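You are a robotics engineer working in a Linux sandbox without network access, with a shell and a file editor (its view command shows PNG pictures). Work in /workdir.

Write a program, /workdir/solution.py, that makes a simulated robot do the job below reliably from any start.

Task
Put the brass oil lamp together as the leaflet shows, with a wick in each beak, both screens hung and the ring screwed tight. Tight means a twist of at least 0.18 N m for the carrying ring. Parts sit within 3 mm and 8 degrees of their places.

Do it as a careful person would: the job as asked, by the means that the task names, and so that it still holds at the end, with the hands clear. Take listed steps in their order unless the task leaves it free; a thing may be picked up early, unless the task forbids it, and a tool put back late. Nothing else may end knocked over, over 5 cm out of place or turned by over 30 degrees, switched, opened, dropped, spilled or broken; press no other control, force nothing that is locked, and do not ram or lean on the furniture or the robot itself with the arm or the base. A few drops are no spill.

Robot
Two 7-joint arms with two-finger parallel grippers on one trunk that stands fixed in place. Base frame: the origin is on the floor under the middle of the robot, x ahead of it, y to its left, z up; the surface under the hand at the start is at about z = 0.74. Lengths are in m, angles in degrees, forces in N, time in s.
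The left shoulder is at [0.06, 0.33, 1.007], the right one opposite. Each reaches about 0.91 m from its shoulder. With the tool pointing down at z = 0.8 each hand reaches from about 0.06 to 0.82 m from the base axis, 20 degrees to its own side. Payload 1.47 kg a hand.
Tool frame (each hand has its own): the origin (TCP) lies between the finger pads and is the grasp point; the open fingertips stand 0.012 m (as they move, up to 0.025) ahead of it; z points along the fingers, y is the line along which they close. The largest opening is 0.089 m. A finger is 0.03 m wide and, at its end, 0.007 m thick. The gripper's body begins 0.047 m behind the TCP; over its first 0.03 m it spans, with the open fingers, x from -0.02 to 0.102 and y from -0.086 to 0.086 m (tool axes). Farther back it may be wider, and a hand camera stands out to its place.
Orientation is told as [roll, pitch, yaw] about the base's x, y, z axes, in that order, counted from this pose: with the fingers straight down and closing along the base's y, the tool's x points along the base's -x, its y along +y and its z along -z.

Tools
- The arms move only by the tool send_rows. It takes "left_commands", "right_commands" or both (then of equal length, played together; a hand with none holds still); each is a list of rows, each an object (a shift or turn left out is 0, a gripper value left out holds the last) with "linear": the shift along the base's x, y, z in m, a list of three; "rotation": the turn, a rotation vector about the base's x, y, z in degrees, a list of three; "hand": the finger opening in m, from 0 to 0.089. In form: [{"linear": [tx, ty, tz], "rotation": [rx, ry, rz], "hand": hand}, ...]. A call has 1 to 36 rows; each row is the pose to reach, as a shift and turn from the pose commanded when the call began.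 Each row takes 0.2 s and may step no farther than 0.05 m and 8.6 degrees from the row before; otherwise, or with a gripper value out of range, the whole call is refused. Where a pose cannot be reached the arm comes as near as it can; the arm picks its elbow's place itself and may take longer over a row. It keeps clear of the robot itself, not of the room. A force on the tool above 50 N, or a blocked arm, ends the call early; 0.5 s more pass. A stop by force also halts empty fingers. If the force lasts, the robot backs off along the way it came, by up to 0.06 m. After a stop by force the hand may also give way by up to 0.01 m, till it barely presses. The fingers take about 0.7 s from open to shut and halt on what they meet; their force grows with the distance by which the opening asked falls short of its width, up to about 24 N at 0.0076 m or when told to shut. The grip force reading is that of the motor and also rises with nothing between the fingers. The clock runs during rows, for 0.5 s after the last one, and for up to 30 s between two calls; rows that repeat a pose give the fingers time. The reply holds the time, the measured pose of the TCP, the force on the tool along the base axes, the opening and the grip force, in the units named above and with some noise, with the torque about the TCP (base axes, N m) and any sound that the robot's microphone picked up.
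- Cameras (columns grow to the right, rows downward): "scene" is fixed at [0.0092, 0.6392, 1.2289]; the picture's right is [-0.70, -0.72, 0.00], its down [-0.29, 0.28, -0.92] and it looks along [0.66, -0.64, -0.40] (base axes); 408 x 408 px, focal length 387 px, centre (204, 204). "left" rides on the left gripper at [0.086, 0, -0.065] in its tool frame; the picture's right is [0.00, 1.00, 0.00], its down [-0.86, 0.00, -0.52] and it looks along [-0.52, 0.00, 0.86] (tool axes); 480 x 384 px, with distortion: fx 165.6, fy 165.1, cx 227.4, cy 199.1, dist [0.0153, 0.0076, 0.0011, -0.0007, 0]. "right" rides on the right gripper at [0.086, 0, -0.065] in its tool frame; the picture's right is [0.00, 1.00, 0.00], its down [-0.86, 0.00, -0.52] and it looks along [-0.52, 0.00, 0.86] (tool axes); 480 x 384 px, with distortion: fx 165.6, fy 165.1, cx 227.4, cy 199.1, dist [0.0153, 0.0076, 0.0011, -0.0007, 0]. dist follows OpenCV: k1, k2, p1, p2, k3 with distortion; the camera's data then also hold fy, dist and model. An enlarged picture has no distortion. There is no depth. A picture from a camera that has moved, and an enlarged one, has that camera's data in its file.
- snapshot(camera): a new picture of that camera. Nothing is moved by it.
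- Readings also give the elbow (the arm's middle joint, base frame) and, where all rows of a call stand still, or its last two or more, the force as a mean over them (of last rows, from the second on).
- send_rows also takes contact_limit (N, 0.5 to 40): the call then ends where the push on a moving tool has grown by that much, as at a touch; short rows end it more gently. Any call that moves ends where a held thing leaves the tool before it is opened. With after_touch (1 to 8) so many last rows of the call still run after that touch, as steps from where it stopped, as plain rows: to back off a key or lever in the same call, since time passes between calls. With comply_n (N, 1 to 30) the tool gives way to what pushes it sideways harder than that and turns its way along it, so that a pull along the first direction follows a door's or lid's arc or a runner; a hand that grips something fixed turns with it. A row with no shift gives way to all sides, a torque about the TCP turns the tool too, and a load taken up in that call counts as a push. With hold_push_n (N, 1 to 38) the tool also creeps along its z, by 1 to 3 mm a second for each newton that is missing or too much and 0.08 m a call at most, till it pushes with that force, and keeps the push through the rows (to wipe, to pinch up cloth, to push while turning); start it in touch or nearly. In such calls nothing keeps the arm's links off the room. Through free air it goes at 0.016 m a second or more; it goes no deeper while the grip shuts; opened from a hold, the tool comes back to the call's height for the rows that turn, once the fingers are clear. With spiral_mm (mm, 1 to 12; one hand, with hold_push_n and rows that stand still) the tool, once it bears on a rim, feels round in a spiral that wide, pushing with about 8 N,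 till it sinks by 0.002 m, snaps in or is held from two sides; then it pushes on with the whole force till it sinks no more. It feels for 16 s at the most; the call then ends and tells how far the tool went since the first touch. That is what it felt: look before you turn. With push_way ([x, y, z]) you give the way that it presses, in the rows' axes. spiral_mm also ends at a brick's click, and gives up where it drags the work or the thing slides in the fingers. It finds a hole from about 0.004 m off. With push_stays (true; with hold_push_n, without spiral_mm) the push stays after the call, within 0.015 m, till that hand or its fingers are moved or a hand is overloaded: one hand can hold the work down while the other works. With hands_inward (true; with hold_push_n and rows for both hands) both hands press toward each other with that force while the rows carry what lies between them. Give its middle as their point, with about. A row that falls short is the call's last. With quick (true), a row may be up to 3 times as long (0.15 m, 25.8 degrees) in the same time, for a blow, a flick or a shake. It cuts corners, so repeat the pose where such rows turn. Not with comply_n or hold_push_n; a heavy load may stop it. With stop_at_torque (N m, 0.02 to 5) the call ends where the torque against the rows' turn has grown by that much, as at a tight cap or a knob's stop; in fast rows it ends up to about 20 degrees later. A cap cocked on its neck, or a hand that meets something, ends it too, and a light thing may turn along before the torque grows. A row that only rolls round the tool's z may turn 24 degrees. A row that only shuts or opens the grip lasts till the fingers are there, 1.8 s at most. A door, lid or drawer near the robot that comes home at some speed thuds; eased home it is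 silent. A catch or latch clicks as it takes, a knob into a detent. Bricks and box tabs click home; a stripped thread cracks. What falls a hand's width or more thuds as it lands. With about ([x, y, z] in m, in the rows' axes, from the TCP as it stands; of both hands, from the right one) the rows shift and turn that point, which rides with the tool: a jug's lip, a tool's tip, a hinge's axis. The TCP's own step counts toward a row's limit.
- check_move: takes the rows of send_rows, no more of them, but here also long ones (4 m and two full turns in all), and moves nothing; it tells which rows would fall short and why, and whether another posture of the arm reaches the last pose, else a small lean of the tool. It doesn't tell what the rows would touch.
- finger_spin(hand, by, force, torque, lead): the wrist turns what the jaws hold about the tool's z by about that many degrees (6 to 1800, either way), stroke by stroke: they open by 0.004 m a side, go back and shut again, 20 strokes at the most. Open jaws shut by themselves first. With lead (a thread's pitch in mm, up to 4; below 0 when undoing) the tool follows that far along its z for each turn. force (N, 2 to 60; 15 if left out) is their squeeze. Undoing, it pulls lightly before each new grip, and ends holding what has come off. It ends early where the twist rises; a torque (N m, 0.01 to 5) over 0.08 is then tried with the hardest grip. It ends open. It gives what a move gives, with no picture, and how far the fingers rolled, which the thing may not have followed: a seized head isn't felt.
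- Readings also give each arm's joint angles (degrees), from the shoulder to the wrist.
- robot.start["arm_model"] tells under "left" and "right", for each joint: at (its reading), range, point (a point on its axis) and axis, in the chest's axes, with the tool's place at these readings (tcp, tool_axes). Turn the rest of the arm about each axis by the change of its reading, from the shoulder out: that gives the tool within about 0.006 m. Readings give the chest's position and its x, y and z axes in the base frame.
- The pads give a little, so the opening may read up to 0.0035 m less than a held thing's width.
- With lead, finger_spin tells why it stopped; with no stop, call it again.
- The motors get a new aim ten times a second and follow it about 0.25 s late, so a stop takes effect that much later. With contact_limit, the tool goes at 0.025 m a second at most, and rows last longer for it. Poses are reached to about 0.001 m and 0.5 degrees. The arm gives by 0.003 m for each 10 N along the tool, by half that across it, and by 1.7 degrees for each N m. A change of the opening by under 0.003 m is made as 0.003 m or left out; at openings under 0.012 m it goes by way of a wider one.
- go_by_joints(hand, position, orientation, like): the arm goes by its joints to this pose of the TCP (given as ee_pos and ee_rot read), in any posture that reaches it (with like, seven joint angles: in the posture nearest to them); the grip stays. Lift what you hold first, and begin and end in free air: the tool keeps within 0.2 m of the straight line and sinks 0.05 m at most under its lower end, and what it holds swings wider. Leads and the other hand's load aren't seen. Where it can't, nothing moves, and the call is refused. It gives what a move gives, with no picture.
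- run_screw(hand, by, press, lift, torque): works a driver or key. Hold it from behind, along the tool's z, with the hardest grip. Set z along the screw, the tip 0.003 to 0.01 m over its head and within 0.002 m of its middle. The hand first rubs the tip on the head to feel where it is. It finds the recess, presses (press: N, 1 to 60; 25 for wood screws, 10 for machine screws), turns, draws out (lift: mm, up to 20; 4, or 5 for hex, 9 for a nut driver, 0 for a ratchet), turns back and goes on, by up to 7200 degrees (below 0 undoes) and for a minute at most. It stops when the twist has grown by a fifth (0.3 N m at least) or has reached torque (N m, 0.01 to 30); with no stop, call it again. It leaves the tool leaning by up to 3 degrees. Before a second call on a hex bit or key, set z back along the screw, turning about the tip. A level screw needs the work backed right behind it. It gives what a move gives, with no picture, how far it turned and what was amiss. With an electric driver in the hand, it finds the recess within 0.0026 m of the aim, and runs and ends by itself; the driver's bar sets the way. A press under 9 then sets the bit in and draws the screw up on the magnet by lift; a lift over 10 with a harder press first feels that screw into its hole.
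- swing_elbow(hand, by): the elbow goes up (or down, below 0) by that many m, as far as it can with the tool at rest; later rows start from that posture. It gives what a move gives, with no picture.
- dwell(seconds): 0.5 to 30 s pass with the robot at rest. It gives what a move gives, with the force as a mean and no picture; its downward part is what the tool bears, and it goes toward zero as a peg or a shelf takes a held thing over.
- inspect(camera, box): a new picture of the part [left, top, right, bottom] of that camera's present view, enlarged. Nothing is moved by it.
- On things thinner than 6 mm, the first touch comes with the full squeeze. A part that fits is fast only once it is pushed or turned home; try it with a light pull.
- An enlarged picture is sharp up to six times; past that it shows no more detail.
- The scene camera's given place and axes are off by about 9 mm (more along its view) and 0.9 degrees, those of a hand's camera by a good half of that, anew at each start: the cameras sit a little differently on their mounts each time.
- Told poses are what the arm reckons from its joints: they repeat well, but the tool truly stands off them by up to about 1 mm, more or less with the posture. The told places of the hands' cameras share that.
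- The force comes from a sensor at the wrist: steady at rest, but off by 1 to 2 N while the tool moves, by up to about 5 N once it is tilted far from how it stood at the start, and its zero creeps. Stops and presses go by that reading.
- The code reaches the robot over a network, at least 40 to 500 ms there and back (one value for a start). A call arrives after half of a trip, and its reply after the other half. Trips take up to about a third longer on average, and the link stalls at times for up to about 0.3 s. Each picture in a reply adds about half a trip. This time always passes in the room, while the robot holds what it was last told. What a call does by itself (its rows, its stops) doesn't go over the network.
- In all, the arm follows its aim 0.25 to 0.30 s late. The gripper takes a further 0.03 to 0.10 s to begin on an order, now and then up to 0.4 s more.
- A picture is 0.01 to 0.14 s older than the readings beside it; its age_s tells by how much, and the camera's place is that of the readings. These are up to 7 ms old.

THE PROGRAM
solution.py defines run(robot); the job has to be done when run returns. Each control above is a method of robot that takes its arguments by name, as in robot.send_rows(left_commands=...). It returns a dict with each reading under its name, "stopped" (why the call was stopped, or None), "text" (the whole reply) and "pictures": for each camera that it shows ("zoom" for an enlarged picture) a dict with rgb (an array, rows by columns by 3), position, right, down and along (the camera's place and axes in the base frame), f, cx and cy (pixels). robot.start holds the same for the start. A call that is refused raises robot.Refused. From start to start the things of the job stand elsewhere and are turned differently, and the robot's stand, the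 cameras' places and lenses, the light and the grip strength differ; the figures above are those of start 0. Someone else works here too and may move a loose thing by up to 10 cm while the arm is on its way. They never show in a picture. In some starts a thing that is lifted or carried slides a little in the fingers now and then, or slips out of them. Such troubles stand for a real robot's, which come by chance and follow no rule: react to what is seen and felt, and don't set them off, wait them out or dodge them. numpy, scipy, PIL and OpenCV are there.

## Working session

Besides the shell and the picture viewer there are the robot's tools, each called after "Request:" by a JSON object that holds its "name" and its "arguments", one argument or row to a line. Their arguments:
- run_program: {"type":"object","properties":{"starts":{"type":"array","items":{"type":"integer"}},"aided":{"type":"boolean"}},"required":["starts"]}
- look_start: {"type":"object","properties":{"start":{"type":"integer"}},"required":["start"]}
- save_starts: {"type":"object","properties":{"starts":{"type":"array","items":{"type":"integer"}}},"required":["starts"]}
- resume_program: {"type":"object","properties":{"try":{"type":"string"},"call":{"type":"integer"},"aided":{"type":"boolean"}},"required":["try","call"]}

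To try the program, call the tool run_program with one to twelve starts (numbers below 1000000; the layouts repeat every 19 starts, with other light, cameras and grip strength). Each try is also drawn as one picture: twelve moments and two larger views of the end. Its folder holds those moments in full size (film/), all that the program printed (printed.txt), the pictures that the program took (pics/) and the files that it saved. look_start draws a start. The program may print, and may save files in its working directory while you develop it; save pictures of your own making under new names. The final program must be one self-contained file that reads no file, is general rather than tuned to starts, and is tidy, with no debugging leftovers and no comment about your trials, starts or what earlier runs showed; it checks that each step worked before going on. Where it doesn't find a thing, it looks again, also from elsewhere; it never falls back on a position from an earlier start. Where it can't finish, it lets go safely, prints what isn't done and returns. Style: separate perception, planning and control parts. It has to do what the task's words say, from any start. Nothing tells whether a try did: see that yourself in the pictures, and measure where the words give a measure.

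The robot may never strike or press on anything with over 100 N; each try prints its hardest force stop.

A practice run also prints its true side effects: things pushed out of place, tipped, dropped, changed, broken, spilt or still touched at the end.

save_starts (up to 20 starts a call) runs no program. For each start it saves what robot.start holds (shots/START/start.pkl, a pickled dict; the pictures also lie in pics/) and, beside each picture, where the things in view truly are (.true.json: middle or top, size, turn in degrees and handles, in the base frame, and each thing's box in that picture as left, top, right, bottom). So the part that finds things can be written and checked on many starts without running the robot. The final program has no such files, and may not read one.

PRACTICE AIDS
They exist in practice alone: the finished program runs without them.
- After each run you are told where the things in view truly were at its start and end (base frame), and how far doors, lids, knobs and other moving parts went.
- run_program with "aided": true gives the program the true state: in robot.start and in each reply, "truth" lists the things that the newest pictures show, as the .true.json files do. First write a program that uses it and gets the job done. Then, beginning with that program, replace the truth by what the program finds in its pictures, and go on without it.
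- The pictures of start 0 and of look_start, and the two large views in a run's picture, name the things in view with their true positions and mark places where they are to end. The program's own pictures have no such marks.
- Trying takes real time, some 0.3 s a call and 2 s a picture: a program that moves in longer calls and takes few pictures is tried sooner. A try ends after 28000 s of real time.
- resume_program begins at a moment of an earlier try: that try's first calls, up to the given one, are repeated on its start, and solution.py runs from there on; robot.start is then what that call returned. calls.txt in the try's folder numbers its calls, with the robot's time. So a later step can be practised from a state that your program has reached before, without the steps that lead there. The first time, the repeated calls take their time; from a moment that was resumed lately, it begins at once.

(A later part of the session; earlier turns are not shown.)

```bash
cd /workdir; cat src/a_geometry.py src/b_shapes.py src/f_control.py
```

```text
"""Puts the brass oil lamp together in the order of its leaflet.

Lengths are in metres and angles in radians unless a name says otherwise; poses are 4x4 matrices.
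"""
import itertools
from collections import Counter
from contextlib import suppress
from dataclasses import dataclass, field, replace
from functools import cache, cached_property

import cv2
import numpy as np
from scipy.linalg import block_diag
from scipy.optimize import linear_sum_assignment
from scipy.sparse.csgraph import shortest_path
from scipy.spatial import ConvexHull, cKDTree
from scipy.spatial.transform import Rotation

# ======================================================================================
# Geometry
# ======================================================================================

MM = 0.001
DEG = np.pi / 180
X, Y, Z = np.eye(3)


def pose(position=(0, 0, 0), turn=None):
    """A pose from a position and a rotation matrix."""
    result = np.eye(4)
    result[:3, 3] = position
    if turn is not None:
        result[:3, :3] = turn
    return result


def spin(axis, angle):
    """A turn about an axis through the origin."""
    return pose(turn=Rotation.from_rotvec(np.asarray(axis, float) * angle).as_matrix())


def twist(step, about=(0, 0, 0)):
    """The motion that turns by the vector step[3:] about a point and then shifts by step[:3]."""
    return pose(np.add(about, step[:3])) @ spin(step[3:], 1) @ pose(np.negative(about))


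def inverse(frame):
    return pose(-frame[:3, :3].T @ frame[:3, 3], frame[:3, :3].T)


def carry(frame, points):
    """Points of a frame, expressed in the frame's parent."""
    return np.asarray(points) @ frame[:3, :3].T + frame[:3, 3]


def turn_between(a, b):
    """The rotation vector that takes the axes of pose a to those of pose b (also for stacks)."""
    return Rotation.from_matrix(b[..., :3, :3] @ np.swapaxes(a[..., :3, :3], -1, -2)).as_rotvec()


def blend(a, b, share):
    """The pose that lies a share of the straight way from a to b."""
    return twist(share * np.r_[b[:3, 3] - a[:3, 3], turn_between(a, b)], a[:3, 3]) @ a


def straight_way(a, b, stride, angle):
    """Poses from a (left out) to b, no farther apart than the stride and the angle."""
    count = max(norm(b[:3, 3] - a[:3, 3]) / stride, norm(turn_between(a, b)) / angle, 1)
    count = int(np.ceil(count - 1e-6))
    return [blend(a, b, (i + 1) / count) for i in range(count)]


def norm(vectors):
    return np.linalg.norm(vectors, axis=-1)


def unit(vectors):
    return vectors / np.maximum(np.linalg.norm(vectors, axis=-1, keepdims=True), 1e-12)


def wrap(angle, period=2 * np.pi):
    return (angle + period / 2) % period - period / 2


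def heading(vector):
    return np.arctan2(vector[1], vector[0])


def raised(frame, height):
    return pose(height * Z) @ frame


def merged(sets):
    """One set of boxes (poses and half sizes) from several."""
    return tuple(np.concatenate(column) for column in zip(*sets))


TOOL_DOWN = spin(Y, np.pi)


def tool_pose(position, degrees):
    """The tool's pose from the robot's readings."""
    return pose(position, Rotation.from_euler("xyz", degrees, degrees=True).as_matrix()) @ TOOL_DOWN


def tool_angles(frame):
    return Rotation.from_matrix((frame @ TOOL_DOWN)[:3, :3]).as_euler("xyz", degrees=True)


# ======================================================================================
# The things on the table, as unions of convex pieces (sizes in mm)
# ======================================================================================

BRASS, WOOD, PAPER, BOARD = "brass", "wood", "paper", "board"
CORNERS = np.array(list(itertools.product((-1, 1), repeat=3)))


def circle(radius, sides):
    angles = np.arange(sides) * 2 * np.pi / sides
    return radius * np.c_[np.cos(angles), np.sin(angles)]


def lathe(*profile, sides=24, at=(0, 0, 0)):
    """A convex turned piece, from the (radius, height) points of its profile."""
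    return MM * (np.vstack([np.c_[circle(r, sides), np.full(sides, z)] for r, z in profile]) + at)


def block(xs, ys, zs):
    return MM * np.array(list(itertools.product(xs, ys, zs)), float)


def around(pieces, count):
    """The pieces, repeated evenly about the z axis."""
    return [carry(spin(Z, 2 * np.pi * i / count), piece) for i in range(count) for piece in pieces]


def hoop(height, section, sides=18):
    """An upright ring of straight pieces, from the (radius, y) points of its section."""
    ends = [[(r * c, y, height + r * s) for r, y in section] for c, s in circle(1, sides)]
    return [MM * np.array(ends[i - 1] + ends[i]) for i in range(sides)]


class Shape:
    """Convex pieces of one colour, and pieces of other colours that only hide them or stand in the way.

    `order` is how often it repeats about its z axis (0 if it is round). `rests` are the ways in which it
    is usually found: its tilts and its turns about its own axis, in degrees.
    """

    def __init__(self, name, colour, pieces, others=(), order=0, rests=((0, 0),), grain=2.5 * MM):
        self.name, self.colour, self.order, self.rests, self.grain = name, colour, order, rests, grain
        self.pieces, self.others = list(pieces), list(others)
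        self.vertices = np.vstack(self.pieces + self.others)
        self.ends = np.cumsum([0] + [len(piece) for piece in self.pieces + self.others])
        self.middle = (self.vertices.min(axis=0) + self.vertices.max(axis=0)) / 2
        self.radius = norm(self.vertices - self.middle).max()
        self.height = self.vertices[:, 2].max()

    @cached_property
    def core(self):
        """Points well inside the coloured pieces."""
        random, count = np.random.default_rng(0), max(60 // len(self.pieces), 2)
        return np.vstack([0.75 * (piece[random.integers(len(piece), size=count)] - piece.mean(axis=0)) + piece.mean(axis=0)
                          for piece in self.pieces])

    @cached_property
    def cloud(self):
        """Small spheres (x, y, z, radius) spread over the surface."""
        points = []
        for piece in self.pieces + self.others:
            for a, b, c in piece[ConvexHull(piece, qhull_options="QJ").simplices]:
                count = int(max(norm(a - b), norm(b - c), norm(c - a)) / self.grain * 1.3) + 1
                i, j = np.triu_indices(count + 1)
                points.append(a + np.outer(i, b - c) / count + np.outer(j, c - a) / count)
        points = np.vstack(points)
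        keep = np.unique(np.round(points / self.grain), axis=0, return_index=True)[1]
        return np.c_[points[keep], np.full(len(keep), self.grain / 4)]

    @cached_property
    def boxes(self):
        """The pieces' bounding boxes: their poses and half sizes."""
        spans = np.array([(piece.min(axis=0), piece.max(axis=0)) for piece in self.pieces])
        return np.array([pose(span.mean(axis=0)) for span in spans]), (spans[:, 1] - spans[:, 0]) / 2


def joined(name, members):
    """One shape from (shape, pose) pairs."""
    return Shape(name, BRASS, [carry(at, piece) for shape, at in members for piece in shape.pieces],
                 [carry(at, piece) for shape, at in members for piece in shape.others], int(any(shape.order for shape, _ in members)))


FOOT = Shape("foot", BRASS, [
    lathe((61.7, 0), (61.7, 5), (32, 14), sides=48), lathe((32, 14), (20.4, 22), sides=32), lathe((20.4, 22), (12, 30)),
    lathe((12, 30), (10.4, 35)), lathe((10.4, 35), (13.6, 40)),
    *(lathe((3.4, z), (3.4, z + 31), sides=16) for z in range(40, 195, 31)),
    lathe((2.7, 195), (2.7, 207.4), (1.7, 209), sides=16)])
BALUSTER = Shape("baluster", BRASS, [
    lathe((12.6, 0), (10.4, 3)), lathe((10.4, 3), (15.2, 8), (16.7, 12), (14, 18), (8.4, 27)),
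    lathe((8.4, 27), (9.1, 32)), lathe((9.1, 32), (12, 38))])
DISH = Shape("drip dish", BRASS, [
    *around([lathe((0, 0), (0, 4), (20, 0), (40, 3), (59.8, 9.2), sides=48)[np.arange(240) % 48 < 7]], 8),
    lathe((9, 4), (9, 18)), lathe((9, 18), (11, 20))])
BEAD = Shape("bead", BRASS, [lathe((9.9, 0), (12, 4), (13.2, 8), (13.2, 12), (12, 16), (9.9, 20))])
FONT = Shape("oil font", BRASS, [
    lathe((13.8, 0), (13.8, 6)), lathe((13, 4), (21.6, 10), (25.5, 16), (27, 22), (27, 30), sides=32),
    *around([np.vstack([block([22], (-7.2, 7.2), (10.5, 27)), block([44], (-4.4, 4.4), (16, 27))]),
             lathe((7.8, 14), (7.8, 30), at=(50, 0, 0))], 4)], order=4)
WICK = Shape("wick holder", BRASS, [
    lathe((3.9, 0), (3.9, 12), sides=16), lathe((7.5, 11.6), (7.5, 13.4), sides=16), lathe((5.9, 12), (5.9, 25.4), sides=16)],
    [lathe((3.5, 25.4), (3.7, 32), (2, 34), sides=12)], rests=((0, 0), (97, 0)))
COVER = Shape("cover", BRASS, [
    lathe((27, 0), (27, 3), (21.3, 7), (14.8, 11), (8, 14), sides=32), lathe((8.9, 13), (8.9, 24)), lathe((8.9, 24), (10.6, 26))])
ARM = Shape("screen arm", BRASS, [
    lathe((10.4, 0), (10.4, 22)),
    *around([block((9, 70), (-2.8, 2.8), (3.4, 10.3)), block((68.7, 79.3), (-7.3, 7.3), (0, 14))], 2)], order=2)
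PLATE = Shape("screen", BRASS, [MM * np.array([(x, 25.2 * y, 34 * z) for z, y in circle(1, 10) for x in (-1.9, 0)])],
              order=2, rests=[(tilt, turn) for tilt in (45, 67, 90) for turn in range(-75, 91, 25)])
SCREEN = Shape("screen", BRASS, [
    MM * np.array([(x, side * y, z) for x in (-1.9, 0) for side in (1, -1)
                   for y, z in ((0, 34), (12.2, 30), (24.1, 13.8), (24.1, -10.5), (14.1, -28.1), (0, -34))]),
    block((-18.7, -1.9), (-4.4, 4.4), (12.3, 15.6)), block((-16.3, -11.7), (-4.2, 4.2), (-1, 12.3))], order=1)
RING = Shape("carrying ring", BRASS, [
    lathe((11.7, 0), (11.7, 4.7), (5.2, 18)), *hoop(36.3, [(20.4, 0), (18.6, 3), (15.3, 3), (13.5, 0), (15.3, -3), (18.6, -3)])],
    order=2, rests=((100, 90), (0, 0)))
STAND = Shape("wick stand", WOOD, [
    block((-95, 95), (-25, 25), (0, 9)), *(lathe((10.2, 6), (10.2, 26), sides=12, at=(x, 0, 0)) for x in (-66, -22, 22, 66))],
    order=2, grain=4 * MM)
REST = Shape("screen rest", WOOD, [
    block((-70, 70), (-35, 35), (0, 10)), *(block((x - 7, x + 7), (-9, 9), (6, 64)) for x in (-26, 46))], order=1, grain=3 * MM)
LEAFLET = Shape("leaflet", PAPER, [MM * np.array([(x, y, z) for y in (-212, 212) for x, z in ((0, 0), (135, 267), (195, 0))])],
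                grain=10 * MM)
UNSEEN = Shape("room of things not yet seen", None, [block((0, 600), (-800, 700), (195, 215))], grain=20 * MM)
WICK_SOCKET, SCREEN_SOCKET = pose((50 * MM, 0, 18.4 * MM)), pose((88 * MM, 0, 1.7 * MM))
STOCK = {STAND: 1, REST: 1, FOOT: 1, DISH: 1, FONT: 1, COVER: 1, ARM: 1, SCREEN: 2, BALUSTER: 1, RING: 1, BEAD: 1, WICK: 4}


# ======================================================================================
# Control: the hands
# ======================================================================================

MOST_ROWS = 36


class Mishap(Exception):
    """A step has not worked out."""


class Refusal(Mishap):
    """The robot has turned a call down, and nothing has moved."""


class Slip(Mishap):
    """A part has left the fingers."""


class Hand:
    """An arm with its gripper and its camera. Both hands share one dict of the newest readings."""

    def __init__(self, robot, name, readings):
        self.robot, self.name, self.readings = robot, name, readings
        self.side = 1 if name == "left" else -1
        chest = pose(readings["chest position"], Rotation.from_matrix(np.transpose(readings["chest axes"])).as_matrix())
        self.chain = Chain(readings["arm_model"][name], chest)
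        self.camera = Camera.of(readings["pictures"][name], self.tool)
        self.home = self.q
        self.load = self.grip = None

    def read(self, key):
        return np.array(self.readings[f"{self.name}_{key}"], float)

    @property
    def tool(self):
        return tool_pose(self.read("ee_pos"), self.read("ee_rot"))

    @property
    def q(self):
        return np.radians(self.read("joint angles"))

    @property
    def opening(self):
        return float(np.clip(self.read("finger_gap"), 0, FULL_OPENING))

    @property
    def torque(self):
        """The twist against a clockwise roll, in N m."""
        return -self.read("wrist_torque") @ self.tool[:3, 2]

    @property
    def boxes(self):
        """The gripper and its load as boxes in the tool's frame."""
        load = [(inverse(self.grip.tool) @ self.load.shape.boxes[0], self.load.shape.boxes[1])] if self.load else []
        return merged([hand_boxes(self.opening)] + load)

    def call(self, control, **arguments):
        """Runs one of the robot's controls and keeps track of the load. Returns why it stopped early, or None."""
        try:
            self.readings.update(control(**arguments))
        except self.robot.Refused as refusal:
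            raise Refusal(f"the {self.name} arm refused a move ({refusal})") from None
        if self.load:
            self.load.frame = self.tool @ inverse(self.grip.tool)
            if self.opening < 0.4 * self.grip.width or "left the tool" in (self.readings["stopped"] or ""):
                lost = self.load
                lost.frame = raised(lost.frame, TABLE_TOP - lost.cloud[:, 2].min())
                self.open(self.grip.width + SPARES[1][0])
                raise Slip(f"the {lost.shape.name} slipped out of the fingers")
        return self.readings["stopped"]

    def send(self, rows, **options):
        return self.call(self.robot.send_rows, **{f"{self.name}_commands": rows}, **options)

    def follow(self, way, **options):
        """Takes the tool through poses, one a row. Returns why it stopped early, or None."""
        for first in range(0, len(way), MOST_ROWS):
            start = self.tool
            rows = [{"linear": (frame - start)[:3, 3].tolist(), "rotation": np.degrees(turn_between(start, frame)).tolist()}
                    for frame in way[first:first + MOST_ROWS]]
            if stopped := self.send(rows, **options):
                return stopped
        return None

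    def move(self, *goals, stride=0.015):
        """Takes the tool through free air, straight from goal to goal."""
        way = [frame for a, b in zip((self.tool, *goals), goals) for frame in straight_way(a, b, stride, 5 * DEG)]
        if self.follow(way) or norm((self.tool - goals[-1])[:3, 3]) > 0.012:
            raise Mishap(f"the {self.name} hand did not get where it was sent")

    def feel(self, legs, limit):
        """Takes the tool along (goal, stride) legs until it meets something. Returns whether it did."""
        starts = [self.tool] + [goal for goal, _ in legs]
        way = [frame for start, (goal, stride) in zip(starts, legs) for frame in straight_way(start, goal, stride, 2 * DEG)]
        return bool(self.follow(way, contact_limit=limit))

    def wriggle(self, width):
        """Presses the load down while feeling about for the way in. Returns whether it has found one."""
        return bool(self.send([{}] * 2, hold_push_n=5, spiral_mm=width / MM, push_way=[0, 0, -1]))

    def roll(self, degrees, stride, **options):
        """Turns the tool about its own axis, clockwise as seen from behind. Returns why it stopped early, or None."""
        axis, count = self.tool[:3, 2], int(np.ceil(abs(degrees) / stride))
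        return self.send([{"rotation": (axis * degrees * (i + 1) / count).tolist()} for i in range(count)], **options)

    def swing(self, posture, splits=4):
        """Goes straight through joint space, in legs short enough for the robot to accept them."""
        way = joint_way(self.q, posture)
        tools = self.chain.forward(way)[0]
        places = tools[:, :3, 3]
        stray = norm(places - np.linspace(places[0], places[-1], len(places))).max()
        if stray < 0.12 and places[:, 2].min() > places[[0, -1], 2].min() - 0.03:
            with suppress(Refusal):
                if self.call(self.robot.go_by_joints, hand=self.name, position=places[-1].tolist(),
                             orientation=tool_angles(tools[-1]).tolist(), like=np.degrees(posture).tolist()):
                    raise Mishap(f"the {self.name} arm was stopped on its way")
                return
        if splits:
            self.swing((way[0] + posture) / 2, splits - 1)
            self.swing(posture, splits - 1)
        else:
            self.move(*tools[1:])

    def open(self, opening):
        """Lets go of any load and sets the fingers this far apart."""
        opening, self.load = min(float(opening), FULL_OPENING), None
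        if abs(opening - self.opening) > 2 * MM:
            self.send([{"hand": opening}])

    def grasp(self, part, grip):
        """Shuts the fingers on a part and checks that they hold it as meant."""
        self.send([{"hand": 0.0}])
        if not max(grip.width - 5 * MM, 0.4 * grip.width) < self.opening < grip.width + 4 * MM:
            raise Mishap(f"the fingers did not get hold of the {part.shape.name}")
        self.load, tool = part, inverse(part.frame) @ self.tool
        self.grip = replace(grip, tool=tool @ pose(carry(inverse(tool), grip.contact) * Y))

    def picture(self, window):
        self.call(self.robot.inspect, camera=self.name, box=[int(edge) for edge in window])
        return self.readings["pictures"]["zoom"]
```

```bash
cd /workdir; cat src/d_kinematics.py; cat dev/wrap.py dev/drops.py dev/wlog.py
```

```text
# ======================================================================================
# Planning: the arms' kinematics and the robot's shape
# ======================================================================================

AMPLE = 0.03  # gaps are counted up to this width
FULL_OPENING = 0.089


class Chain:
    """Kinematics of one arm. Joint angles come in stacks, one posture a row."""

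    def __init__(self, model, chest):
        self.zero = np.radians(model["at"])
        self.low, self.high = np.radians(model["range"]).T
        self.points = carry(chest, model["point"])
        self.axes = unit(np.array(model["axis"], float) @ chest[:3, :3].T)
        tool_axes = Rotation.from_matrix(np.array(model["tool_axes"]).T).as_matrix()
        self.tool = chest @ pose(model["tcp"], tool_axes)
        self.skews = np.cross(np.eye(3), self.axes[:, None])
        self.shoulder = self.points[0]
        self.sense, self.roll_sense = np.sign(self.axes[0, 2]), np.sign(self.axes[6] @ self.tool[:3, 2])

    def forward(self, q):
        """The tool's poses, and the points and directions of the joints' axes."""
        change = (np.atleast_2d(q) - self.zero)[..., None, None]
        turns = np.eye(3) + np.sin(change) * self.skews + (1 - np.cos(change)) * (self.skews @ self.skews)
        count = len(turns)
        points, axes = np.empty((2, count, 7, 3))
        turn, place, previous = np.tile(np.eye(3), (count, 1, 1)), self.points[0], self.points[0]
        for i in range(7):
            place = place + turn @ (self.points[i] - previous)
            points[:, i], axes[:, i], previous = place, turn @ self.axes[i], self.points[i]
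            turn = turn @ turns[:, i]
        tools = np.tile(np.eye(4), (count, 1, 1))
        tools[:, :3, :3] = turn @ self.tool[:3, :3]
        tools[:, :3, 3] = place + turn @ (self.tool[:3, 3] - previous)
        return tools, points, axes

    def track(self, q, goals, rounds=3):
        """Least joint motion towards the goals, as the robot follows rows. Also tells which arrived."""
        q = np.array(np.atleast_2d(q), float)
        for done in range(rounds + 1):
            tools, points, axes = self.forward(q)
            error = np.hstack([goals[:, :3, 3] - tools[:, :3, 3], 0.3 * turn_between(tools, goals)])
            if done == rounds or norm(error).max() < 0.1 * MM:
                break
            rates = np.concatenate([np.cross(axes, tools[:, None, :3, 3] - points), 0.3 * axes], axis=2)
            gram = np.swapaxes(rates, 1, 2) @ rates + 2e-5 * np.eye(6)
            step = (rates @ np.linalg.solve(gram, error[..., None]))[..., 0]
            q += step * np.minimum(1, 0.45 / np.maximum(abs(step).max(axis=1, keepdims=True), 1e-9))
        return q, norm(error) < 0.5 * MM

    def postures(self, goals):
        """Elbow-up postures that reach the goals, with the index of the goal that each reaches."""
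        goals = np.asarray(goals)
        swivels = np.radians([(0, 10), (40, 30), (-40, 30), (40, -30), (-40, -30), (75, 45), (-75, 45)])
        index = np.repeat(np.arange(len(goals)), len(swivels))
        goals, (swivel, lean) = goals[index], np.tile(swivels, (len(goals), 1)).T
        wrist = goals[:, :3, 3] - 0.25 * goals[:, :3, 2] - self.shoulder
        q = np.tile(np.radians([0, 0, 0, 100, 0, 70, 0]), (len(goals), 1))
        q[:, 0] = self.sense * np.arctan2(wrist[:, 1], wrist[:, 0]) + swivel
        q[:, 1], q[:, 2] = lean, -swivel
        for _ in range(2):
            tools, _, axes = self.forward(q)
            q[:, 6] += np.sum(turn_between(tools, goals) * axes[:, 6], axis=1)
        q, arrived = self.track(q, goals, rounds=16)
        q[:, 6] = wrap(q[:, 6])
        keep = arrived & (self.slack(q) > 0)
        return q[keep], index[keep]

    def slack(self, q):
        """How far postures are from the joints' ends, a stretched elbow and a straight or folded wrist."""
        low = np.maximum(self.low + 5 * DEG, np.radians([-180, -100, -180, 36, -135, 6, -180]))
        high = np.minimum(self.high - 5 * DEG, np.radians([180, 100, 180, 169, 135, 168, 180]))
        return np.minimum(q - low, high - q).min(axis=-1)

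    def spheres(self, q):
        """Spheres (x, y, z, radius) that cover the arm from its shoulder to its flange."""
        tools, points, axes = self.forward(q)
        shoulder, upper, elbow, wrist, hub = (points[:, i] for i in (0, 2, 3, 4, 6))
        forearm = wrist - 0.17 * axes[:, 4] * np.sign(np.sum(axes[:, 4] * (wrist - elbow), axis=1))[:, None]
        flange = tools[:, :3, 3] - 0.17 * tools[:, :3, 2]
        spheres = []
        for a, b, radii in ((shoulder, upper, (0.105, 0.095, 0.07, 0.07)), (elbow, forearm, (0.092, 0.088, 0.07)),
                            (forearm, wrist, (0.055, 0.055, 0.06, 0.068)), (wrist, hub, (0.068, 0.052, 0.052)),
                            (hub, flange, (0.052, 0.047, 0.047))):
            for i, radius in enumerate(radii):
                spheres.append(np.c_[a + (b - a) * i / (len(radii) - 1), np.full(len(a), radius)])
        return tools, np.stack(spheres, axis=1)

    def column(self):
        return np.array([[*(self.shoulder - drop * Z), 0.07] for drop in (0.08, 0.14, 0.2, 0.26)])


def fingertip(opening):
    """How far the fingertips stand ahead of the tool's origin."""
    return np.sqrt(0.055 ** 2 - (opening / 2 - 0.009) ** 2) - 0.0302


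def hand_boxes(opening):
    """The gripper as boxes in the tool's frame: their poses and half sizes. The pads come first."""
    half, tip = opening / 2 / MM, fingertip(opening) / MM
    finger = [(16, half, half + 7, tip - 41, tip), (9, half + 7, half + 14, tip - 45, tip - 6),
              (14, half + 2, half + 24, tip - 62, tip - 41), (8, half + 18, half + 47, tip - 98, tip - 54),
              (14, 13 + max(half - 11, 0) / 2, half + 14, -50, tip - 50)]
    spans = [((-x, x), sorted((side * y0, side * y1)), (z0, z1)) for x, y0, y1, z0, z1 in finger for side in (1, -1)]
    spans += [((-23, 23), (-51, 51), (-62, -47)), ((-28, 28), (-51, 51), (-90, -62)),
              ((-36, 36), (-50, 50), (-150, -90)), ((-56, -28), (-17, 17), (-116, -79))]
    spans = np.array(spans) * MM
    poses = [pose(middle) for middle in spans.mean(axis=2)]
    poses += [pose((0.088, 0, -0.079)) @ spin(Y, -31 * DEG), pose((0.056, 0, -0.103)) @ spin(Y, -33 * DEG)]
    halves = np.vstack([np.diff(spans)[..., 0] / 2, (0.015, 0.015, 0.015), (0.028, 0.007, 0.005)])
    return np.array(poses), halves


HAND_SPHERES = np.array([(0, 0, -0.115, 0.065), (0, 0.04, -0.06, 0.05), (0, -0.04, -0.06, 0.05), (0, 0.035, -0.005, 0.035),
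                         (0, -0.035, -0.005, 0.035), (0.088, 0, -0.079, 0.028), (0.055, 0, -0.1, 0.025)])


def hand_spheres(tools):
    centres = np.einsum("nij,kj->nki", tools[:, :3, :3], HAND_SPHERES[:, :3]) + tools[:, None, :3, 3]
    return np.concatenate([centres, np.tile(HAND_SPHERES[:, 3:], (len(tools), 1, 1))], axis=2)


@cache
def hand_shape(opening_mm):
    return Shape("hand", None, box_corners(hand_boxes(opening_mm * MM)).reshape(-1, 8, 3), grain=4 * MM)


def box_corners(boxes):
    poses, halves = boxes
    return ((CORNERS * halves[:, None]) @ np.swapaxes(poses[:, :3, :3], 1, 2) + poses[:, None, :3, 3]).reshape(-1, 3)


def box_gap(tools, boxes, cloud):
    """The gap between boxes that ride on the tool and a cloud of small spheres, for each tool pose."""
    poses, halves = boxes
    corners = box_corners(boxes)
    low, high = np.float32([corners.min(axis=0) - AMPLE, corners.max(axis=0) + AMPLE])[..., None]
    turns = np.float32(np.concatenate(poses[:, :3, :3], axis=1).T)
    shifts, halves = np.float32([np.einsum("bi,bij->bj", poses[:, :3, 3], poses[:, :3, :3]), halves])[..., None]
    middles, span = tools[:, :3, 3], norm(corners).max() + AMPLE
    gaps = np.full(len(tools), AMPLE)
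    if len(tools) == 0 or len(cloud) == 0:
        return gaps
    cloud = cloud[np.all((cloud[:, :3] > middles.min(axis=0) - span) & (cloud[:, :3] < middles.max(axis=0) + span), axis=1)]
    points = cloud[:, :3].T.astype(np.float32)
    for i, tool in enumerate(tools.astype(np.float32)):
        local = tool[:3, :3].T @ (points - tool[:3, 3:])
        inside = np.flatnonzero(np.all((local > low) & (local < high), axis=0))
        if len(inside):
            beyond = np.maximum(abs((turns @ local[:, inside]).reshape(len(poses), 3, -1) - shifts) - halves, 0)
            gaps[i] = min(AMPLE, (np.sqrt((beyond ** 2).sum(axis=1).min(axis=0)) - cloud[inside, 3]).min())
    return gaps


class Space:
    """The room as one arm meets it: the table, the walls, the other arm's links and two clouds of things.

    `work` is what the hand is meant to come close to; gaps to it count threefold.
    """

    def __init__(self, chain, table, other_arm, things, work):
        self.chain, self.table, self.other_arm, self.things, self.work = chain, table, other_arm, things, work
        self.tree = cKDTree(np.vstack([things, work])[::11, :3])

    def wall_gap(self, points):
        return np.minimum(points[..., 1] - self.table.right, self.table.back - points[..., 0]) - 0.012

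    def floor_gap(self, tools, boxes):
        """How high the boxes stay over the table, for each tool pose."""
        return (tools[:, 2, :3] @ box_corners(boxes).T).min(axis=1) + tools[:, 2, 3] - self.table.top

    def hand_gap(self, tools, boxes):
        """The gap between the boxes and the things and walls, for each tool pose."""
        walls = self.wall_gap(box_corners(boxes) @ np.swapaxes(tools[:, :3, :3], 1, 2) + tools[:, None, :3, 3])
        return np.min([walls.min(axis=1), box_gap(tools, boxes, self.things), 3 * box_gap(tools, boxes, self.work)], axis=0)

    def arm_gap(self, q):
        """The gap between the arm's links and everything else, the robot included, for each posture."""
        tools, links = self.chain.spheres(q)
        hand = hand_spheres(tools)
        own = np.concatenate([links[:, :4], np.tile(self.chain.column(), (len(links), 1, 1))], axis=1)
        room = np.minimum(self.wall_gap(links), links[..., 2] - self.table.top) - links[..., 3]
        things = self.tree.query(links[:, 2:, :3], eps=0.03, distance_upper_bound=0.14)[0] - links[:, 2:, 3] - 0.008
        gaps = [room.min(axis=1), things.min(axis=1),
                sphere_gap(hand, self.other_arm) - 0.02, sphere_gap(links, self.other_arm) - 0.02,
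                sphere_gap(links, self.other_arm[:3]) - 0.07,  # the robot keeps wide of the other shoulder
                sphere_gap(np.concatenate([hand, links[:, 10:]], axis=1), own) + 0.02,
                sphere_gap(hand[:, 5:], links[:, 5:10]) + 0.01]
        return np.minimum(np.min(gaps, axis=0), AMPLE)


def sphere_gap(a, b):
    """The least gap between two sets of spheres, for each set of the stack a."""
    return (norm(a[:, :, None, :3] - b[..., None, :, :3]) - a[..., 3:] - b[..., None, :, 3]).min(axis=(1, 2))


def joint_way(a, b, stride=2.5 * DEG):
    """Postures along the straight way in joint space; the outer joints move the hand less."""
    count = int(np.max(abs(b - a) * (1, 1, 0.8, 0.8, 0.5, 0.5, 0.3)) / stride) + 2
    return np.linspace(a, b, count)


def effort(a, b):
    return norm((b - a) * (1, 1, 0.8, 0.8, 0.5, 0.5, 0.35))


def plan_travel(space, start, goal, boxes):
    """Postures that lead from start to goal by straight joint moves through free space, or None."""
    chain = space.chain
    ends = np.array([start, goal])
    tools = chain.forward(ends)[0]

    def clearance(frames):
        return np.minimum(space.hand_gap(frames, boxes), space.floor_gap(frames, boxes))

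    hand_ends, arm_ends = clearance(tools), space.arm_gap(ends)

    def free(a, b):
        way = joint_way(a, b)
        way_tools = chain.forward(way)[0]
        apart = norm(way_tools[:, None, :3, 3] - tools[:, :3, 3])
        need = np.minimum((hand_ends - 0.002 + 0.25 * apart).min(axis=1), 0.025)
        return (np.all(space.arm_gap(way) > min(arm_ends.min() - 0.004, 0.005))
                and np.all(clearance(way_tools) > need))

    if free(start, goal):
        return [goal]
    seeds = np.array([start, goal, (2 * start + goal) / 3, (start + 2 * goal) / 3])
    seed_tools = chain.forward(seeds)[0]
    nodes, random = [start, goal], np.random.default_rng(0)
    for height in (0.12, 0.2, 0.28, 0.36):
        for pull in (0, 0.12):
            lifted = seed_tools.copy()
            lifted[:, 2, 3] = np.maximum(lifted[:, 2, 3], space.table.top + height)
            lifted[:, :3, 3] -= pull * unit((lifted[:, :3, 3] - chain.shoulder) * (1, 1, 0))
            nodes.extend(chain.track(seeds, lifted, rounds=8)[0])
    for back in (0.06, 0.12):
        nodes.extend(chain.track(ends, tools @ pose(-back * Z), rounds=8)[0])
    upright = np.radians([0, -10, 0, 100, 0, 85, 0]) + seeds * (1, 0, 1, 0, 0, 0, 1)
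    nodes.extend(upright)
    nodes.extend(upright[random.integers(4, size=40)] + random.normal(size=(40, 7)) * 0.35)
    nodes = np.array(nodes)
    usable = (chain.slack(nodes) > -3 * DEG) & (space.arm_gap(nodes) > 0.005)
    stops = chain.forward(nodes)[0]
    usable &= (clearance(stops) > 0.02) & (stops[:, 0, 3] > 0.18) & (stops[:, 2, 3] < chain.shoulder[2] + 0.3)
    nodes = np.vstack([ends, nodes[2:][usable[2:]]])
    costs, proven = effort(nodes[:, None], nodes) + 0.25, set()
    for _ in range(150):
        route = cheapest_route(costs)
        if route is None:
            return None
        for leg in zip(route, route[1:]):
            if leg not in proven and not free(*nodes[list(leg)]):
                costs[leg] = costs[leg[::-1]] = np.inf
                break
            proven.add(leg)
        else:
            return list(nodes[route[1:]])
    return None


def cheapest_route(costs):
    """The cheapest sequence of nodes from node 0 to node 1, or None."""
    before = shortest_path(costs, indices=0, return_predecessors=True)[1]
    route = [1]
    while route[0] > 0:
        route.insert(0, int(before[route[0]]))
    return route if route[0] == 0 else None



# ---------------- development logging (not part of the final program) ----------------
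import pickle as _pickle, time as _time, traceback as _traceback
np.set_printoptions(precision=1, suppress=True, linewidth=250)
_LOG, _TXT, _N, _TRUTH = [], open("log.txt", "w"), [0], {}
def _say(*a):
    print(*a, file=_TXT, flush=True)
_call = Hand.call
def _logged_call(self, control, **k):
    _N[0] += 1
    before = self.tool
    try:
        return _call(self, control, **k)
    finally:
        r, name = self.readings, "zoom" if "camera" in k else "joints" if "like" in k else "rows" if any("commands" in x for x in k) else "other"
        if name == "zoom": extra = k["box"]
        elif name == "joints": extra = f"dq {np.degrees(self.q) - k['like']}" if abs(np.degrees(self.q) - k["like"]).max() > 4 else ""
        else: extra = " ".join(f"{a}={len(b) if 'commands' in a else b}" for a, b in k.items()).replace(self.name + "_commands", "n")
        if name != "zoom":
            extra = f"{extra} P{self.tool[:3, 3] * 1000} F{self.read('ft_force')} T{self.read('wrist_torque') * 100} g{self.opening * 1000:.1f}"
        _say(f"  {_N[0]} t{r['time']:.0f} {self.name[0]} {name} {extra} {'STOP ' + str(r['stopped'])[:250] if r['stopped'] else ''}")
        t = r.get("text", "")
        for line in t.split("\n"):
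            if ("sound" in line.lower() or "short" in line.lower() or "heard" in line.lower()) and name != "zoom": _say("     >>", line[:200])
Hand.call = _logged_call
def _view(v): return dict(rgb=cv2.imencode(".png", v.rgb)[1], told=v.told, f=v.f, centre=v.centre, size=v.size, blinds=v.blinds, camera=dict(vars(v.camera)))
def _things(ts): return [(t.shape.name, t.frame.copy()) for t in ts]
_view_through = view_through
def view_through(world, hand, windows):
    v = _view_through(world, hand, windows); v.truth = hand.readings.get("truth"); v.n = _N[0]; _W[:] = [world]
    _VIEWS[_N[0]] = dict(_view(v), truth=v.truth, hand=hand.name, tool=hand.tool, things=_things(world.things), gap=hand.opening)
    return v
_W, _VIEWS, _KNOWN = [], {}, []
def _delta(a, b, axes=np.eye(3), at=(0, 0, 0)): return f"d{(carry(b, at) - carry(a, at)) @ axes * 1000} r{np.degrees(turn_between(a, b)) @ axes}"
_confirm = confirm
def confirm(part, views, scene):
    before, rec = part.frame, dict(kind="confirm", views=[v.n for v in views], scene=_things(scene), shape=part.shape.name, part=scene.index(part) if part in scene else None)
    ok = _confirm(part, views, scene)
    if len(views) < 3 or not ok: _say(f"CONFIRM {part.shape.name} {ok} {_delta(before, part.frame, at=part.shape.middle)}")
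    _LOG.append(dict(rec, ok=ok, after=part.frame)); return ok
_locate_load = locate_load
_LAST = {}
def locate_load(load, tool, views, scene):
    held = _locate_load(load, tool, views, scene)
    _LAST.update(load=load, frame=load.frame, tool=tool)
    if held.frame is not load.frame: _say(f"SLID {load.shape.name} {_delta(load.frame, held.frame, tool[:3, :3], load.shape.middle)} sup {held.support:.2f}/{held.seen}")
    return held
_locate_lamp = locate_lamp
def locate_lamp(lamp, views, scene, held=()):
    before = [t.frame for t in lamp]
    ok = _locate_lamp(lamp, views, scene, held)
    msg = [f"{h.shape.name.split()[-1]} {_delta(_LAST['frame'], h.frame, _LAST['tool'][:3, :3], h.shape.middle)} s{h.support:.2f}/{h.seen}" for h in held]
    msg += [f"| {t.shape.name.split()[-1]} " + (f"{(t.frame - b)[:2, 3] * 1000}" if t.shape is FOOT else f"{np.degrees(turn_between(b, t.frame))[2]:.1f}") for t, b in zip(lamp, before) if t.shape in (FOOT, FONT, ARM)]
    _say(f"LOCATE#{len(_LOG)}" if held else f"LAMP#{len(_LOG)}", *msg, "" if ok else "NO LAMP")
    sc = list(scene) + list(held)
    _LOG.append(dict(kind="locate", views=[v.n for v in views], after=_things(sc), lamp=[sc.index(t) for t in lamp], part=len(sc) - 1 if held else sc.index(lamp[-1]),
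                     held=held[0].frame if held else lamp[-1].frame, corr=[v.frame for v in views], before=before)); return ok
_seen_in_seat = seen_in_seat
def seen_in_seat(part, views, scene):
    ok = _seen_in_seat(part, views, scene)
    t = Thing(part.shape, part.frame, IN_SEAT); fit([t], views, [x for x in scene if x is not part], (3, 2.5, 2, 1.5, 1))
    _say(f"SEATED {part.shape.name} {ok} {_delta(part.frame, t.frame, at=part.shape.middle)} s{t.support:.2f}/{t.seen}"); return ok
_find_rest = find_rest
def find_rest(shape, views, scene, table):
    f = _find_rest(shape, views, scene, table)
    tr = [t for t in (views[-1].truth or []) if f and "centre" in t and t["name"][-4:] == shape.name[-4:] and norm(np.array(t["centre"]) - f.middle) < .03] if views else []
    _say(f"REST#{len(_LOG)} {shape.name} n{len(views)}", f and f"{f.middle * 1000} t{np.degrees(np.arccos(np.clip(f.frame[2, 2], -1, 1))):.0f} m{merit(f, views):.2f}", [(t["centre"], t["tilt"]) for t in tr])
    _say("   rivals", [(fallen, round(merit(t, views), 2), round(np.degrees(np.arccos(np.clip(t.frame[2, 2], -1, 1))))) for fallen in (False, True) for t in find_shape(shape, 1, views, scene, table, fallen)])
    _LOG.append(dict(kind="rest", views=[v.n for v in views], scene=_things(scene), shape=shape.name, after=f and f.frame)); return f
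def _announce(name):
    f = globals()[name]
    def g(*a, **k):
        t0 = _time.process_time()
        def tell(x):
            if isinstance(x, Reach): return f"<{x.hand.name} grip {[i for s in GRIPS for i, g in enumerate(GRIPS[s]) if g is x.grip]} cost {x.cost:.1f} at {x.way[-1][:3, 3] * 1000} z{x.way[-1][:3, 2]}>"
            return x.name if isinstance(x, (Shape, Hand)) else x.shape.name if isinstance(x, Thing) else ""
        _say(name.upper(), *filter(None, map(tell, a)), getattr(next_shape(a[0]), "name", "") if name == "mount_next" else "")
        try:
            result = f(*a, **k)
            if name in ("take_stock", "first_look"): _say("STOCK missing", [x.name for x in missing(a[0].things)], *[f"{t.shape.name.split()[-1]}{t.middle * 1000}t{np.degrees(np.arccos(np.clip(t.frame[2, 2], -1, 1))):.0f}" for t in a[0].loose() if name == "take_stock" and t.seen and t.shape.colour == BRASS and t not in _KNOWN]); _KNOWN[:] = a[0].things
            return result
        except Mishap as e:
            _say("MISHAP in", name, e); raise
    globals()[name] = g
for _name in "first_look take_stock make_room mount_next pick pass_over put_on screw_down put_down unload plan_clearing nudge last_look shift_foot retighten".split():
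    if _name in globals(): _announce(_name)
_run = run
def run(robot):
    t0 = _time.process_time()
    try:
        _run(robot)
    except Exception:
        _say(_traceback.format_exc()); print(_traceback.format_exc()[-900:])
    finally:
        w = _W[0] if _W else None
        _say("END cpu", round(_time.process_time() - t0), "calls", _N[0])
        _pickle.dump(dict(log=_LOG, views=_VIEWS, things=w and _things(w.things), table=w and vars(w.table)), open("log.pkl", "wb"))

# development only: lets go of carried parts now and then, to practise the recovery
_R, _drops, _plan = [], [], {}
_pick0, _swing0, _lower0 = pick, Hand.swing, lower
def _let_go(hand, where):
    lost = hand.load; _drops.append(lost); _plan.clear(); print(f"TEST: {lost.shape.name} let go {where}"); _say("TEST drop", lost.shape.name, where, hand.tool[:3, 3] * 1000)
    lost.frame = raised(lost.frame, TABLE_TOP - lost.cloud[:, 2].min()); hand.open(hand.grip.width + 0.008)
    raise Slip(f"the {lost.shape.name} slipped out of the fingers")
def pick(world, reach):
    entry = _pick0(world, reach); hand = reach.hand; _plan.clear()
    if not _R: _R.append(np.random.default_rng(int(np.sum(hand.robot.start["pictures"]["scene"]["rgb"], dtype=np.int64))))
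    if reach.target.shape is not FOOT and len(_drops) < 4 and _R[0].random() < 0.25:
        if _R[0].random() < 0.55:
            hand.move(blend(hand.tool, entry, _R[0].uniform(0.3, 1)), stride=0.01); _let_go(hand, "in the lift")
        _plan["share"] = _R[0].uniform(0.1, 0.9)
    return entry
def _swing(self, posture, splits=4):
    if self.load and _plan:
        share = _plan.pop("share"); _swing0(self, self.q + share * (posture - self.q)); _let_go(self, "on the way")
    return _swing0(self, posture, splits)
Hand.swing = _swing
def lower(hand, goal, seat):
    if hand.load.shape is RING and not any(d.shape is RING for d in _drops) and _R[0].random() < 0.25:
        hand.roll(50, 8); _let_go(hand, "over the rod")
    return _lower0(hand, goal, seat)
# world_at(run, n): the planner's world at a logged view
__name__='x'
exec(open('/workdir/dev/tplan.py').read())
def world_at(run,n):
    d=pickle.load(open(f'runs/{run}/log.pkl','rb')); s=int(run.split('start')[1])%19; st=pickle.load(open(f'shots/{s}/start.pkl','rb'))
    n=max(k for k in d['views'] if k<=n)
    w=World(Table(**d['table']),[H(st,x) for x in('left','right')],as_things(d['views'][n]['things']))
    foot=w.loose(FOOT)[0]; w.site=foot.frame[:3,3].copy()
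    w.lamp=[foot]+sorted([t for t in w.things if t is not foot and t.shape.colour==BRASS and t.middle[2]>.79 and norm((t.middle-foot.middle)[:2])<.1],key=lambda t:ORDER.index(t.shape))
    for h in w.hands: h.camera=None; h.q=h.home=plan_home(w,h)
    return w
```

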